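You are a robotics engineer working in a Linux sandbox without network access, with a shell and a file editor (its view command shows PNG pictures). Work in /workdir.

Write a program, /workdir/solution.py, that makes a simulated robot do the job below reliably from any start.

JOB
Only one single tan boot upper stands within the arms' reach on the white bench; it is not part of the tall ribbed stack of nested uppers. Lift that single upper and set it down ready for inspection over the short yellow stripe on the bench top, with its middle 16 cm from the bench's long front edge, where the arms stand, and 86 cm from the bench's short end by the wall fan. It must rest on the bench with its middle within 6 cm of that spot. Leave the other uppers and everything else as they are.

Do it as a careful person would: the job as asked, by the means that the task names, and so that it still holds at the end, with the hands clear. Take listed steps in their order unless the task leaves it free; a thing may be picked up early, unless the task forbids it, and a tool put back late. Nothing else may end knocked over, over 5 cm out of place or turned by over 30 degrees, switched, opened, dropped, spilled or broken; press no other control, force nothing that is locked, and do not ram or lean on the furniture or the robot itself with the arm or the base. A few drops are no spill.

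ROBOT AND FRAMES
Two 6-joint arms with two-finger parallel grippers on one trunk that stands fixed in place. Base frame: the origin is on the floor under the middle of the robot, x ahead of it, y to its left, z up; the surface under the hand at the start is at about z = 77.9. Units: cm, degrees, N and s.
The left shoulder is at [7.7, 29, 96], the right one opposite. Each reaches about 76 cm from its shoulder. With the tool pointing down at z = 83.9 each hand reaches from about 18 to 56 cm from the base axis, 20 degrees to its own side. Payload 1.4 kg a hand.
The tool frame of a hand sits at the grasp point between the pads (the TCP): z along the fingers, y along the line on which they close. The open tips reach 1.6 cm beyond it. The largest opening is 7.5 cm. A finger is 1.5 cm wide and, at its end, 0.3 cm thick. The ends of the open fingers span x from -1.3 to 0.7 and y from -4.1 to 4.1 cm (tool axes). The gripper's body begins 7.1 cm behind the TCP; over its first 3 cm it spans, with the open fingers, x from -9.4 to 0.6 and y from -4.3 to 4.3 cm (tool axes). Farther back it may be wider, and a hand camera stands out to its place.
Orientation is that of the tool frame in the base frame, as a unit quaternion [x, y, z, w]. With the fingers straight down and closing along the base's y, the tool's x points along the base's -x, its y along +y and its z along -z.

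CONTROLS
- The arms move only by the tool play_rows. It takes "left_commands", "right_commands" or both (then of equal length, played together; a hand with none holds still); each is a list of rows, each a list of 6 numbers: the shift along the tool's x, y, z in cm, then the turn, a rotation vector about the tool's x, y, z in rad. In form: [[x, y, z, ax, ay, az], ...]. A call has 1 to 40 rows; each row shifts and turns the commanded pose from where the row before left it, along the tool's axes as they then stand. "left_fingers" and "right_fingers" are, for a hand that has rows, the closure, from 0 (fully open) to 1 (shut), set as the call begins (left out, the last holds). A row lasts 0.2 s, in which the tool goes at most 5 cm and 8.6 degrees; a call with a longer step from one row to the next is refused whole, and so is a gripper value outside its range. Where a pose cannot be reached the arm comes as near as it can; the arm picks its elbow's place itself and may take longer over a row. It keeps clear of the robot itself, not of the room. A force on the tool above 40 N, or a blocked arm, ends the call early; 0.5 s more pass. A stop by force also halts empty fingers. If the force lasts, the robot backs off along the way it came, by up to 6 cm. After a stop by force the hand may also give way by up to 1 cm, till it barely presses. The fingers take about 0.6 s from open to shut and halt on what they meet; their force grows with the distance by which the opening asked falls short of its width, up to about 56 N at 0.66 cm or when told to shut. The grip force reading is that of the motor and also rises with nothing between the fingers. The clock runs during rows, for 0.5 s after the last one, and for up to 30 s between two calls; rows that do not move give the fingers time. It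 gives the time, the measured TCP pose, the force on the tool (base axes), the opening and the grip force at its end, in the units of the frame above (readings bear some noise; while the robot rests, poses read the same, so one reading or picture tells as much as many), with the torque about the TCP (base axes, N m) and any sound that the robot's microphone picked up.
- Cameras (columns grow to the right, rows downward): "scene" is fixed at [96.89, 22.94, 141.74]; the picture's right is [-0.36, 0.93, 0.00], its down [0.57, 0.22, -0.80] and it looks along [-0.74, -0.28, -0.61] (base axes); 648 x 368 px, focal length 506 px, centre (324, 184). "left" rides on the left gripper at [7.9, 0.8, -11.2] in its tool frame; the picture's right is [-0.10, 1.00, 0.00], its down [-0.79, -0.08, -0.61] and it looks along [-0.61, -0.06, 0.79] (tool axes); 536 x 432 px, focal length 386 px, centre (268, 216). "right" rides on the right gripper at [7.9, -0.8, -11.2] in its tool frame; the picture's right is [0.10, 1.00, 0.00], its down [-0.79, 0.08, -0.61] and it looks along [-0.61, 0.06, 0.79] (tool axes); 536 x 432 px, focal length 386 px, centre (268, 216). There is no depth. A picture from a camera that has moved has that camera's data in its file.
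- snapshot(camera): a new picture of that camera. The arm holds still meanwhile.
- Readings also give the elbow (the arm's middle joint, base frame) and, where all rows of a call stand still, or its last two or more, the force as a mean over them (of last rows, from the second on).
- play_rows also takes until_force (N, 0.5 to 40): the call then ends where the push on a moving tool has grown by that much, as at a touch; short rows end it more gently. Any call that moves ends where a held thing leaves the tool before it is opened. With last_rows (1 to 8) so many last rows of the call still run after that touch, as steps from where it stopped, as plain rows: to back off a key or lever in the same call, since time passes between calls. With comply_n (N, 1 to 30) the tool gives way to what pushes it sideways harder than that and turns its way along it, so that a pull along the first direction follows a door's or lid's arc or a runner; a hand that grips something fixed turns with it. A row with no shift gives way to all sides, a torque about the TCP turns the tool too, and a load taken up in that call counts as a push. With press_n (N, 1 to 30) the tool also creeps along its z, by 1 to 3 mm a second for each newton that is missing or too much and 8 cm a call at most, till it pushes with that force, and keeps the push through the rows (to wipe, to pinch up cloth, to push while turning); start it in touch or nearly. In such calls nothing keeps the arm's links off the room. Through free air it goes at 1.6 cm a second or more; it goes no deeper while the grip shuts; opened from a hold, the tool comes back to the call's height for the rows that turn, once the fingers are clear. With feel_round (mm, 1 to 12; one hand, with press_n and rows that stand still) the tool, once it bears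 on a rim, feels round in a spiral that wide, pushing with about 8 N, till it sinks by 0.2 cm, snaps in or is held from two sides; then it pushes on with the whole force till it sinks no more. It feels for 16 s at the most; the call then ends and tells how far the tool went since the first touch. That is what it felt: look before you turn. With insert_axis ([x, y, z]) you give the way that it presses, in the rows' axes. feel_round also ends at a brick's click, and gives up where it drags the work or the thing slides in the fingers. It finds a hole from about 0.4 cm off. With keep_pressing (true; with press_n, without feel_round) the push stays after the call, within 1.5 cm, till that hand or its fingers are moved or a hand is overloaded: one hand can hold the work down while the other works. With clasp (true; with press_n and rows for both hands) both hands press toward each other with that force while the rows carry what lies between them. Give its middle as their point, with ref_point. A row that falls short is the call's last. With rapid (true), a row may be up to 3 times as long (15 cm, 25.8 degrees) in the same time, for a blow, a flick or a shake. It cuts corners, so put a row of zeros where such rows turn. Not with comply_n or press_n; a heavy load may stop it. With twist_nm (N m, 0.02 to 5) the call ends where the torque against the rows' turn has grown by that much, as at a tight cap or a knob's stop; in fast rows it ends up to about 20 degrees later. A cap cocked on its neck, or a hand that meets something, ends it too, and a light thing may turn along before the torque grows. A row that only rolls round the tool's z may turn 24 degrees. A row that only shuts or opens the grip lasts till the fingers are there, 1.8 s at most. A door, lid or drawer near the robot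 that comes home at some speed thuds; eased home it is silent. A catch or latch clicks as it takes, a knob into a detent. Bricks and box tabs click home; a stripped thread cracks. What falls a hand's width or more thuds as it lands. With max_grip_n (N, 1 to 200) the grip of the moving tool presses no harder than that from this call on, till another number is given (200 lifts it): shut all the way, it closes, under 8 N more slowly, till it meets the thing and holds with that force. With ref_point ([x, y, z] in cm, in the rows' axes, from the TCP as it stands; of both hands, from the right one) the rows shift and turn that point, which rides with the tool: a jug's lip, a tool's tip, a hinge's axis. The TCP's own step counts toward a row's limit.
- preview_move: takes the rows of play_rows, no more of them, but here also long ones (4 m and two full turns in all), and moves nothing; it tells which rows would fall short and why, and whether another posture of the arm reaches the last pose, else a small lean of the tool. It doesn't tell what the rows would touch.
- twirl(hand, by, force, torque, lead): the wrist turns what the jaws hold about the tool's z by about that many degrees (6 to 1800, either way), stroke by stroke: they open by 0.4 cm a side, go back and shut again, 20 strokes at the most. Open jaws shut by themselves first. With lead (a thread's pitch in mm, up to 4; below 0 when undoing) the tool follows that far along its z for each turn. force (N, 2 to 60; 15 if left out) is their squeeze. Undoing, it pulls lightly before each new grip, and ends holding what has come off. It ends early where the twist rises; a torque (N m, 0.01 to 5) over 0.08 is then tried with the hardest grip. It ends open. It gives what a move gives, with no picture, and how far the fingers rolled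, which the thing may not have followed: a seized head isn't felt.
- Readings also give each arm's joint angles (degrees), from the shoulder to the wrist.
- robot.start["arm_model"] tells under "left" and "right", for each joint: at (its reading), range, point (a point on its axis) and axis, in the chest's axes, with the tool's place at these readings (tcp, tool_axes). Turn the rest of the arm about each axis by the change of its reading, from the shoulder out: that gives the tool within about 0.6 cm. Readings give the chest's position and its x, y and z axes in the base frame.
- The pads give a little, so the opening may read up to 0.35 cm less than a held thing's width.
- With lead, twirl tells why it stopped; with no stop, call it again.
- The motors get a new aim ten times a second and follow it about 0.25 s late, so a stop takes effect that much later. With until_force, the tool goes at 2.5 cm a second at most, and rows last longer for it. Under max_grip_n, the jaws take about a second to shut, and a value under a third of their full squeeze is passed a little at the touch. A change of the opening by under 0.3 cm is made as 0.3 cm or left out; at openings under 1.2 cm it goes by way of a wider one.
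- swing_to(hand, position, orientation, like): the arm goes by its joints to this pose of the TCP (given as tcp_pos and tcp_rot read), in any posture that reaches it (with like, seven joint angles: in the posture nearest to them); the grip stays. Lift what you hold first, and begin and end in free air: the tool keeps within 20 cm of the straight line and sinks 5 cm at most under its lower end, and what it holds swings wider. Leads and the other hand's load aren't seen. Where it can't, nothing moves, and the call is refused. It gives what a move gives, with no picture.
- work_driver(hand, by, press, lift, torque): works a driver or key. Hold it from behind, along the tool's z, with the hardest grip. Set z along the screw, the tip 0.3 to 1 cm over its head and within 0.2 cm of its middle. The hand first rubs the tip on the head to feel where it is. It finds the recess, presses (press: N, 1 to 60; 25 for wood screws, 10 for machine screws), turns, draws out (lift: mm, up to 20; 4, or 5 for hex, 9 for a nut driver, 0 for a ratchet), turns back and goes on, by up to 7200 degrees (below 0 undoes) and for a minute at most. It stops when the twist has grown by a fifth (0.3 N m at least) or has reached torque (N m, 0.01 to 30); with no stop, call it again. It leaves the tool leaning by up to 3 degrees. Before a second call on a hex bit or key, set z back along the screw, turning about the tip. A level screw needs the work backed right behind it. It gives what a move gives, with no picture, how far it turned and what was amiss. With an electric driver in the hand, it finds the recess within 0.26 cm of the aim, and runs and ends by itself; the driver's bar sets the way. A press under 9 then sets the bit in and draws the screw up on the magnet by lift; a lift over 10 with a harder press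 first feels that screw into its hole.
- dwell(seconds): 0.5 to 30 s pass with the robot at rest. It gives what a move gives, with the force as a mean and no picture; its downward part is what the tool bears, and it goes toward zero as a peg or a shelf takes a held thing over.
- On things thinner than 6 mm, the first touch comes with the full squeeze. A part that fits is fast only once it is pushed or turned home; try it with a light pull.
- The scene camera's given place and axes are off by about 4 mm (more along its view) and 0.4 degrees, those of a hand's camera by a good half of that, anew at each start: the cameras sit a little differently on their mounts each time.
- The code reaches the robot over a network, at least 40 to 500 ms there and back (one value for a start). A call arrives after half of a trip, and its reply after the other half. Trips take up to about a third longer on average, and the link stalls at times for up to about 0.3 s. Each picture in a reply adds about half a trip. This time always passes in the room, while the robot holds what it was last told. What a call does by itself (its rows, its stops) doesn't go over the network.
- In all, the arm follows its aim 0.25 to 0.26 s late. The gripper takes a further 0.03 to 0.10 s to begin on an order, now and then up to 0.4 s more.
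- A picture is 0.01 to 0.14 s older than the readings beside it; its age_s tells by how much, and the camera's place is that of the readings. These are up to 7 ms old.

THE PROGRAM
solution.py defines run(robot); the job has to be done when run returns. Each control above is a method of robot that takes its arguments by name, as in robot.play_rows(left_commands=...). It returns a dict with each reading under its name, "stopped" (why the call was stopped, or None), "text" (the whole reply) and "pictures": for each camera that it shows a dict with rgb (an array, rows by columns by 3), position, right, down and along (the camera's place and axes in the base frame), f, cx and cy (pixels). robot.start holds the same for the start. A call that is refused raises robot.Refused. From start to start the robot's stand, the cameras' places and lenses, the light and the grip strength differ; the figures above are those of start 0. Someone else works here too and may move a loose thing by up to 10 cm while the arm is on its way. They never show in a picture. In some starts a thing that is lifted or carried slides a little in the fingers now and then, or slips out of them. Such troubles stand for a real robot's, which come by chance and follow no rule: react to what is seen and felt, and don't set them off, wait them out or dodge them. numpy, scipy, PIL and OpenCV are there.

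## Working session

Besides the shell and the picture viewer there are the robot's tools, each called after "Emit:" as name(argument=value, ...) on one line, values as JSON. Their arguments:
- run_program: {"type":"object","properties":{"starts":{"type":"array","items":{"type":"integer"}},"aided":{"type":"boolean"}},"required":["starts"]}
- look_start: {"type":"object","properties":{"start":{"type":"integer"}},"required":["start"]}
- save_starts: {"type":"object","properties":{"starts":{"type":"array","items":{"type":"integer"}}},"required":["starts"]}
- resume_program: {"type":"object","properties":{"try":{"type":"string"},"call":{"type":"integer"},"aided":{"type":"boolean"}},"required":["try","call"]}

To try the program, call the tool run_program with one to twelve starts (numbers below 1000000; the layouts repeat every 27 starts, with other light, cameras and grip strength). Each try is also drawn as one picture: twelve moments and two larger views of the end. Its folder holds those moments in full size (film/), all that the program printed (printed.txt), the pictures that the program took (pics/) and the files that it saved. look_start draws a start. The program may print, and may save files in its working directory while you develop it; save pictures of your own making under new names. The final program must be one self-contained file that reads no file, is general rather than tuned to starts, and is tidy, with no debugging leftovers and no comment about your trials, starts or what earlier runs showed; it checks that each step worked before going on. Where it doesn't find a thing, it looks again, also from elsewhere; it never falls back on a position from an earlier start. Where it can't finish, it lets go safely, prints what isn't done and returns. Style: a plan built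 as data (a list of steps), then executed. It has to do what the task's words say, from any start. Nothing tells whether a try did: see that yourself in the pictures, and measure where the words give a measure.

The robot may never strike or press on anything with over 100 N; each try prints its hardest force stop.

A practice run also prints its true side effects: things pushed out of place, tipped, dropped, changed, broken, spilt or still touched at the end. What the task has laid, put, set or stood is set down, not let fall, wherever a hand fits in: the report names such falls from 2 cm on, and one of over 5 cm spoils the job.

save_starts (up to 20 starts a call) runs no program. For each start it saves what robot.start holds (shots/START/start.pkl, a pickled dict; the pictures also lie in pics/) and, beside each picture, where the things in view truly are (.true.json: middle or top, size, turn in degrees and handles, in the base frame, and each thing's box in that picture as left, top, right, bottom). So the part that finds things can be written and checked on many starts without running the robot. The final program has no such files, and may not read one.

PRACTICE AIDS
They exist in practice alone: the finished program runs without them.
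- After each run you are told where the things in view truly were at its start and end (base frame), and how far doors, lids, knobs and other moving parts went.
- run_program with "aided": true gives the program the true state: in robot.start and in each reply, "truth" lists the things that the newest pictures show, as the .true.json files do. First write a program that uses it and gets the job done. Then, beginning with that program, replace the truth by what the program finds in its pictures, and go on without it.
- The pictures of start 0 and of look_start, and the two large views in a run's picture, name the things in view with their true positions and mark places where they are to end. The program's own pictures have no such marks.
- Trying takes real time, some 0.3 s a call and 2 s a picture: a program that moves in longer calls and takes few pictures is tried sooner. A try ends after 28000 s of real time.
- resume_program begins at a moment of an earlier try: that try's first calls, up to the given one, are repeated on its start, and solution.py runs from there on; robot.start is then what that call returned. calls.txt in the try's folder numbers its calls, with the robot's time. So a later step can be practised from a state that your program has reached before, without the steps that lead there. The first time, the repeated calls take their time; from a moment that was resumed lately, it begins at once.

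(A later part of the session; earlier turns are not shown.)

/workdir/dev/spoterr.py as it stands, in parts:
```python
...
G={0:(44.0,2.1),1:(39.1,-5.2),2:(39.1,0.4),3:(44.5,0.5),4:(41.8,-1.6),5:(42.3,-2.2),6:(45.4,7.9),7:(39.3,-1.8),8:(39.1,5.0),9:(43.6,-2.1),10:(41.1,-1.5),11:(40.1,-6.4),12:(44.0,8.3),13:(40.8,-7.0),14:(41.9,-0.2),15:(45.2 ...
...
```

Emit:
run_program(starts=[124,125,126,4071,18533,77002,250419,391877,512346,640958,803114,999331])

```text
start 124: the program ran to its end; ended at 38 s after 34 calls; force stops 0; side effects: none; picture: runs/016_start124/film.png
truly, at the start (base frame, cm): single boot upper from the front edge middle [42.3, 15.1, 83.9]; front bench area top [41.8, -13.6, 77.3], turned -93.0 degrees; leather offcut middle [38.6, -45.1, 77.4], turned -103.0 degrees; leather offcut middle [33.3, -46.7, 77.4], turned -103.0 degrees; tie cord middle [62.2, -24.0, 76.6]
truly, at the end (base frame, cm): single boot upper from the front edge middle [42.8, -7.4, 83.9]; front bench area top [41.8, -13.6, 77.3], turned -93.0 degrees; leather offcut middle [33.3, -46.7, 77.4], turned -103.0 degrees; leather offcut middle [38.6, -45.1, 77.4], turned -103.0 degrees
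truly, parts that move: earbud case lid turns from 0 (shut) to 105 (open) degrees: -0 at the start, -0 to -0 on the way, -0 at the end
Done: the upper stands 0.1 cm from the spot.

start 125: the program ran to its end; ended at 41 s after 34 calls; force stops 0; side effects: none; picture: runs/016_start125/film.png
truly, at the start (base frame, cm): single boot upper from the front edge middle [41.3, 19.5, 84.7]; front bench area top [40.1, -9.2, 78.1], turned -95.0 degrees; leather offcut middle [36.2, -40.7, 78.2], turned -105.0 degrees; leather offcut middle [30.9, -42.1, 78.2], turned -105.0 degrees; tie cord middle [60.2, -20.1, 77.4]
truly, at the end (base frame, cm): single boot upper from the front edge middle [40.8, -1.8, 84.7]; front bench area top [40.1, -9.2, 78.1], turned -95.0 degrees; leather offcut middle [30.9, -42.1, 78.2], turned -105.0 degrees; leather offcut middle [36.2, -40.7, 78.2], turned -105.0 degrees; tie cord middle [60.2, -20.1, 77.4]
truly, parts that move: earbud case lid turns from 0 (shut) to 105 (open) degrees: -0 at the start, -0 to -0 on the way, -0 at the end
Done: the upper stands 0.9 cm from the spot.

start 126: the program ran to its end; ended at 41 s after 34 calls; force stops 0; side effects: none; picture: runs/016_start126/film.png
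truly, at the start (base frame, cm): single boot upper from the front edge middle [37.4, 19.2, 84.7]; front bench area top [39.5, -9.5, 78.0], turned -88.0 degrees; leather offcut middle [39.1, -41.2, 78.1], turned -98.0 degrees; leather offcut middle [34.0, -43.3, 78.1], turned -98.0 degrees; tie cord middle [60.7, -18.1, 77.3]
truly, at the end (base frame, cm): single boot upper from the front edge middle [38.4, -4.5, 84.7]; front bench area top [39.5, -9.5, 78.0], turned -88.0 degrees; leather offcut middle [34.0, -43.3, 78.1], turned -98.0 degrees; leather offcut middle [39.1, -41.2, 78.1], turned -98.0 degrees; mobile phone middle [44.7, 52.7, 78.5], turned -72.0 degrees
truly, parts that move: earbud case lid turns from 0 (shut) to 105 (open) degrees: -0 at the start, -0 to -0 on the way, -0 at the end
Done: the upper stands 0.1 cm from the spot.

start 4071: the program ran to its end; ended at 38 s after 33 calls; force stops 0; side effects: none; picture: runs/016_start4071/film.png
truly, at the start (base frame, cm): single boot upper from the front edge middle [42.1, 19.6, 85.5]; front bench area top [42.4, -9.1, 78.9], turned -92.0 degrees; leather offcut middle [34.9, -42.5, 78.9], turned -102.0 degrees; leather offcut middle [40.1, -40.8, 78.9], turned -102.0 degrees; tie cord middle [63.0, -19.0, 78.2]
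truly, at the end (base frame, cm): single boot upper from the front edge middle [42.3, -1.8, 85.5]; front bench area top [42.4, -9.1, 78.9], turned -92.0 degrees; leather offcut middle [34.9, -42.5, 78.9], turned -102.0 degrees; leather offcut middle [40.1, -40.8, 78.9], turned -102.0 degrees
truly, parts that move: earbud case lid turns from 0 (shut) to 105 (open) degrees: -0 at the start, -0 to -0 on the way, -0 at the end
Done: the upper stands 0.7 cm from the spot.

start 18533: the program ran to its end; ended at 50 s after 34 calls; force stops 0; side effects: none; picture: runs/016_start18533/film.png
truly, at the start (base frame, cm): single boot upper from the front edge middle [41.6, 16.2, 85.5]; front bench area top [39.5, -12.4, 78.9], turned -96.0 degrees; leather offcut middle [34.5, -43.8, 78.9], turned -106.0 degrees; tie cord middle [59.2, -24.0, 78.2]
truly, at the end (base frame, cm): single boot upper from the front edge middle [40.0, -6.8, 85.5]; front bench area top [39.5, -12.4, 78.9], turned -96.0 degrees; leather offcut middle [29.2, -45.1, 78.9], turned -106.0 degrees; leather offcut middle [34.5, -43.8, 78.9], turned -106.0 degrees; mobile phone middle [53.6, 48.3, 79.3], turned -80.0 degrees; tie cord middle [59.2, -24.0, 78.2]
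truly, parts that move: earbud case lid turns from 0 (shut) to 105 (open) degrees: -0 at the start, -0 to -0 on the way, -0 at the end
Done: the upper stands 0.4 cm from the spot.

start 77002: the program ran to its end; ended at 44 s after 34 calls; force stops 0; side effects: none; picture: runs/016_start77002/film.png
truly, at the start (base frame, cm): single boot upper from the front edge middle [40.6, 21.7, 84.3]; front bench area top [41.1, -7.0, 77.6], turned -91.0 degrees; leather offcut middle [39.1, -38.6, 77.7], turned -101.0 degrees; leather offcut middle [33.9, -40.4, 77.7], turned -101.0 degrees; tie cord middle [61.9, -16.7, 77.0]
truly, at the end (base frame, cm): single boot upper from the front edge middle [41.1, -0.1, 84.3]; front bench area top [41.1, -7.0, 77.6], turned -91.0 degrees; leather offcut middle [33.9, -40.4, 77.7], turned -101.0 degrees; leather offcut middle [39.1, -38.6, 77.7], turned -101.0 degrees
truly, parts that move: earbud case lid turns from 0 (shut) to 105 (open) degrees: -0 at the start, -0 to -0 on the way, -0 at the end
Done: the upper stands 0.2 cm from the spot.

start 250419: the program ran to its end; ended at 48 s after 33 calls; force stops 0; side effects: none; picture: runs/016_start250419/film.png
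truly, at the start (base frame, cm): single boot upper from the front edge middle [42.1, 19.6, 85.0]; front bench area top [42.4, -9.1, 78.3], turned -92.0 degrees; leather offcut middle [34.9, -42.5, 78.4], turned -102.0 degrees; leather offcut middle [40.1, -40.8, 78.4], turned -102.0 degrees; tie cord middle [63.0, -19.0, 77.6]
truly, at the end (base frame, cm): single boot upper from the front edge middle [42.9, -2.1, 85.0]; front bench area top [42.4, -9.1, 78.3], turned -92.0 degrees; leather offcut middle [34.9, -42.5, 78.4], turned -102.0 degrees; leather offcut middle [40.1, -40.8, 78.4], turned -102.0 degrees; mobile phone middle [51.2, 52.6, 78.8], turned -76.0 degrees
truly, parts that move: earbud case lid turns from 0 (shut) to 105 (open) degrees: -0 at the start, -0 to -0 on the way, -0 at the end
Done: the upper stands 1.3 cm from the spot.

start 391877: the program ran to its end; ended at 42 s after 34 calls; force stops 0; side effects: none; picture: runs/016_start391877/film.png
truly, at the start (base frame, cm): single boot upper from the front edge middle [38.7, 22.0, 85.6]; front bench area top [38.8, -6.7, 79.0], turned -92.0 degrees; leather offcut middle [36.3, -38.3, 79.1], turned -102.0 degrees; leather offcut middle [31.1, -40.0, 79.1], turned -102.0 degrees; tie cord middle [59.4, -16.7, 78.3]
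truly, at the end (base frame, cm): single boot upper from the front edge middle [38.5, 0.0, 85.6]; front bench area top [38.8, -6.7, 79.0], turned -92.0 degrees; leather offcut middle [31.1, -40.0, 79.1], turned -102.0 degrees; leather offcut middle [36.3, -38.3, 79.1], turned -102.0 degrees; mobile phone middle [48.2, 54.9, 79.5], turned -76.0 degrees; earbud case lid middle [58.5, 48.5, 80.8], turned to -0.0 degrees (shut 0.0, open 105.0); earbud case middle [58.5, 48.4, 79.6], turned -92.0 degrees
truly, parts that move: earbud case lid turns from 0 (shut) to 105 (open) degrees: -0 at the start, -0 to -0 on the way, -0 at the end
Done: the upper stands 0.4 cm from the spot.

start 512346: the program ran to its end; ended at 41 s after 34 calls; force stops 0; side effects: none; picture: runs/016_start512346/film.png
truly, at the start (base frame, cm): single boot upper from the front edge middle [42.1, 19.6, 84.8]; front bench area top [42.4, -9.1, 78.1], turned -92.0 degrees; leather offcut middle [40.1, -40.8, 78.2], turned -102.0 degrees; leather offcut middle [34.9, -42.5, 78.2], turned -102.0 degrees; tie cord middle [63.0, -19.0, 77.5]
truly, at the end (base frame, cm): single boot upper from the front edge middle [42.3, -1.6, 84.8]; front bench area top [42.4, -9.1, 78.1], turned -92.0 degrees; leather offcut middle [34.9, -42.5, 78.2], turned -102.0 degrees; leather offcut middle [40.1, -40.8, 78.2], turned -102.0 degrees; mobile phone middle [51.2, 52.6, 78.6], turned -76.0 degrees
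truly, parts that move: earbud case lid turns from 0 (shut) to 105 (open) degrees: -0 at the start, -0 to -0 on the way, -0 at the end
Done: the upper stands 1.1 cm from the spot.

start 640958: the program ran to its end; ended at 40 s after 33 calls; force stops 0; side effects: none; picture: runs/016_start640958/film.png
truly, at the start (base frame, cm): single boot upper from the front edge middle [42.6, 20.5, 85.2]; front bench area top [41.9, -8.2, 78.5], turned -94.0 degrees; leather offcut middle [33.1, -41.3, 78.6], turned -104.0 degrees; leather offcut middle [38.4, -39.8, 78.6], turned -104.0 degrees; tie cord middle [62.1, -18.8, 77.9]
truly, at the end (base frame, cm): single boot upper from the front edge middle [42.9, -0.7, 85.2]; front bench area top [41.9, -8.2, 78.5], turned -94.0 degrees; leather offcut middle [33.1, -41.3, 78.6], turned -104.0 degrees; leather offcut middle [38.4, -39.8, 78.6], turned -104.0 degrees
truly, parts that move: earbud case lid turns from 0 (shut) to 105 (open) degrees: -0 at the start, -0 to -0 on the way, -0 at the end
Done: the upper stands 0.7 cm from the spot.

start 803114: the program ran to its end; ended at 45 s after 33 calls; force stops 0; side effects: none; picture: runs/016_start803114/film.png
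truly, at the start (base frame, cm): single boot upper from the front edge middle [38.7, 22.0, 85.6]; front bench area top [38.8, -6.7, 78.9], turned -92.0 degrees; leather offcut middle [36.3, -38.3, 79.0], turned -102.0 degrees; tie cord middle [59.4, -16.7, 78.3]
truly, at the end (base frame, cm): single boot upper from the front edge middle [41.0, -0.4, 85.6]; front bench area top [38.8, -6.7, 78.9], turned -92.0 degrees; leather offcut middle [31.1, -40.0, 79.0], turned -102.0 degrees; leather offcut middle [36.3, -38.3, 79.0], turned -102.0 degrees; mobile phone middle [48.2, 54.9, 79.4], turned -76.0 degrees
truly, parts that move: earbud case lid turns from 0 (shut) to 105 (open) degrees: -0 at the start, -0 to -0 on the way, -0 at the end
Done: the upper stands 1.5 cm from the spot.

start 999331: the program ran to its end; ended at 48 s after 33 calls; force stops 0; side effects: none; picture: runs/016_start999331/film.png
truly, at the start (base frame, cm): single boot upper from the front edge middle [37.0, 20.8, 85.2]; front bench area top [39.6, -7.8, 78.6], turned -87.0 degrees; leather offcut middle [39.9, -39.6, 78.7], turned -97.0 degrees; leather offcut middle [34.8, -41.7, 78.7], turned -97.0 degrees; tie cord middle [61.0, -16.0, 77.9]
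truly, at the end (base frame, cm): single boot upper from the front edge middle [37.5, -3.4, 85.2]; front bench area top [39.6, -7.8, 78.6], turned -87.0 degrees; leather offcut middle [34.8, -41.7, 78.7], turned -97.0 degrees; leather offcut middle [39.9, -39.6, 78.7], turned -97.0 degrees
truly, parts that move: earbud case lid turns from 0 (shut) to 105 (open) degrees: -0 at the start, -0 to -0 on the way, -0 at the end
Done: the upper stands 0.5 cm from the spot.
```

```bash
cd /workdir/dev && python3 - <<'E'
import numpy as np,glob
from spoterr import G
from PIL import Image,ImageDraw
E={112:(43.8,-.8),113:(41.6,-1.5),114:(45.2,9.2),115:(39.1,-2.9),116:(38.4,6.5),117:(45.2,-.5),118:(40.3,-.5),119:(41.6,-6.8),120:(44.1,9.7),121:(41.1,-6.5),122:(43.1,1.5),123:(45,7.2),124:(42.8,-7.4),125:(40.8,-1.8),126:(38.4,-4.5),4071:(42.3,-1.8),18533:(40,-6.8),77002:(41.1,-.1),250419:(42.9,-2.1),391877:(38.5,0),512346:(42.3,-1.6),640958:(42.9,-.7),803114:(41,-.4),999331:(37.5,-3.4)}
m={s:round(float(np.linalg.norm(np.subtract(e,G[s%27]))),1) for s,e in E.items()}
print(m,len(m),min(m.values()),max(m.values()))
S=Image.new('RGB',(6*320,4*182))
for i,s in enumerate(E):
    im=Image.open(glob.glob(f'../runs/01[56]_start{s}/film.png')[0]).convert('RGB').crop((0,618,640,982)).resize((320,182),Image.LANCZOS)
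    ImageDraw.Draw(im).text((4,4),str(s),fill=(255,0,0));S.paste(im,(i%6*320,i//6*182))
S.save('m.png')
E
cmp main.py ../solution.py && cmp ../solution.py ../runs/016_start124/solution.py && echo "solution.py is the tested file"
```

```text
{112: 2.2, 113: 1.0, 114: 1.3, 115: 1.1, 116: 1.7, 117: 2.3, 118: 1.3, 119: 1.6, 120: 1.4, 121: 0.6, 122: 2.1, 123: 0.2, 124: 0.7, 125: 1.3, 126: 1.3, 4071: 1.3, 18533: 0.4, 77002: 0.9, 250419: 1.0, 391877: 0.9, 512346: 1.5, 640958: 1.6, 803114: 2.0, 999331: 2.4} 24 0.2 2.4
solution.py is the tested file
```

View /workdir/dev/m.png

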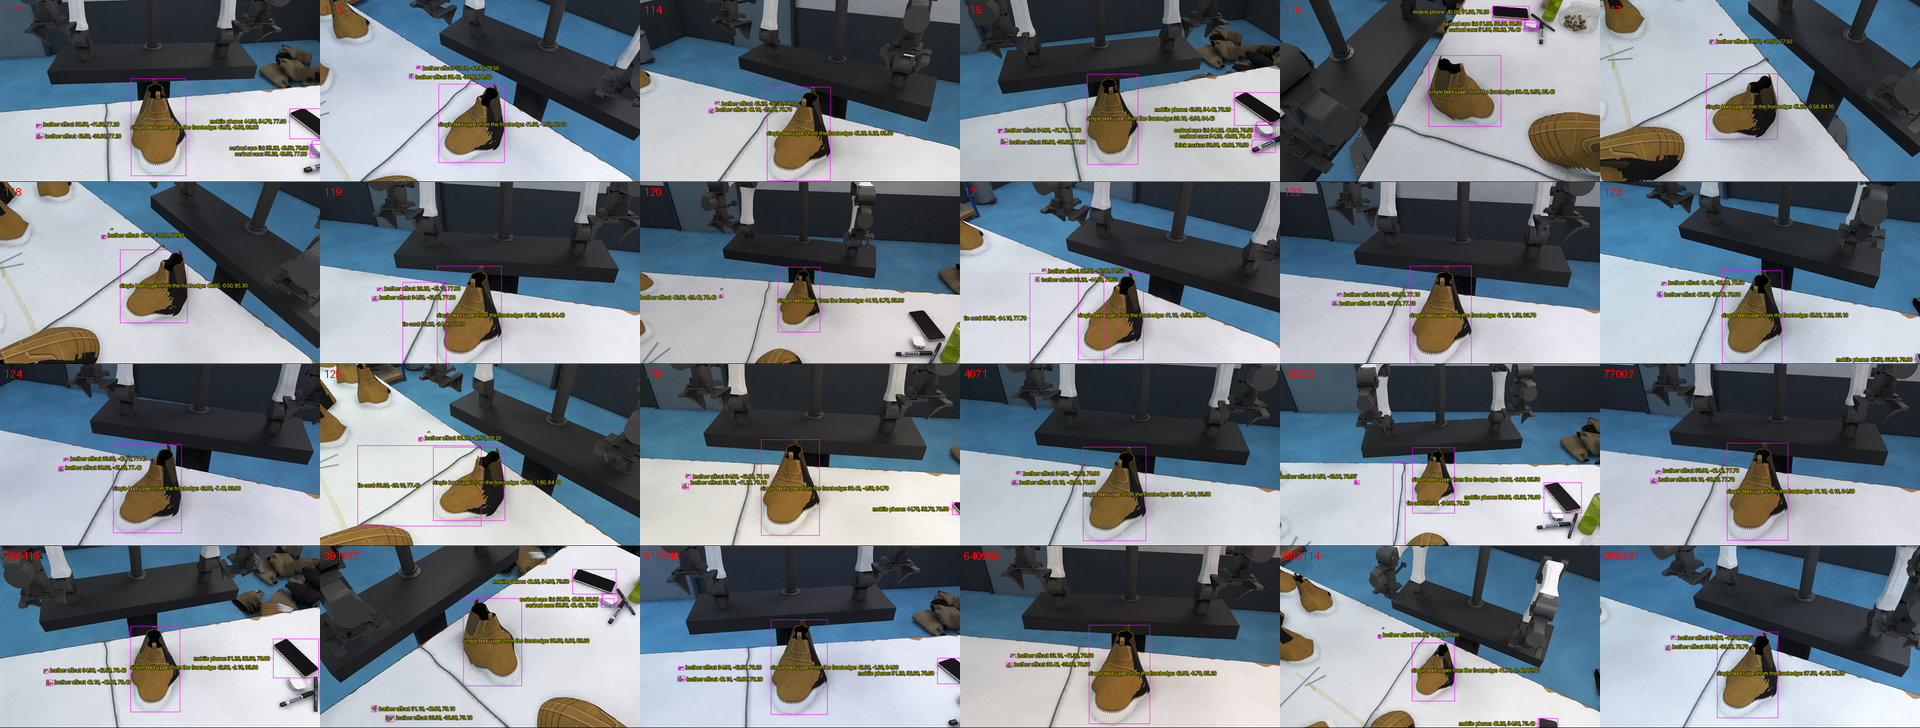

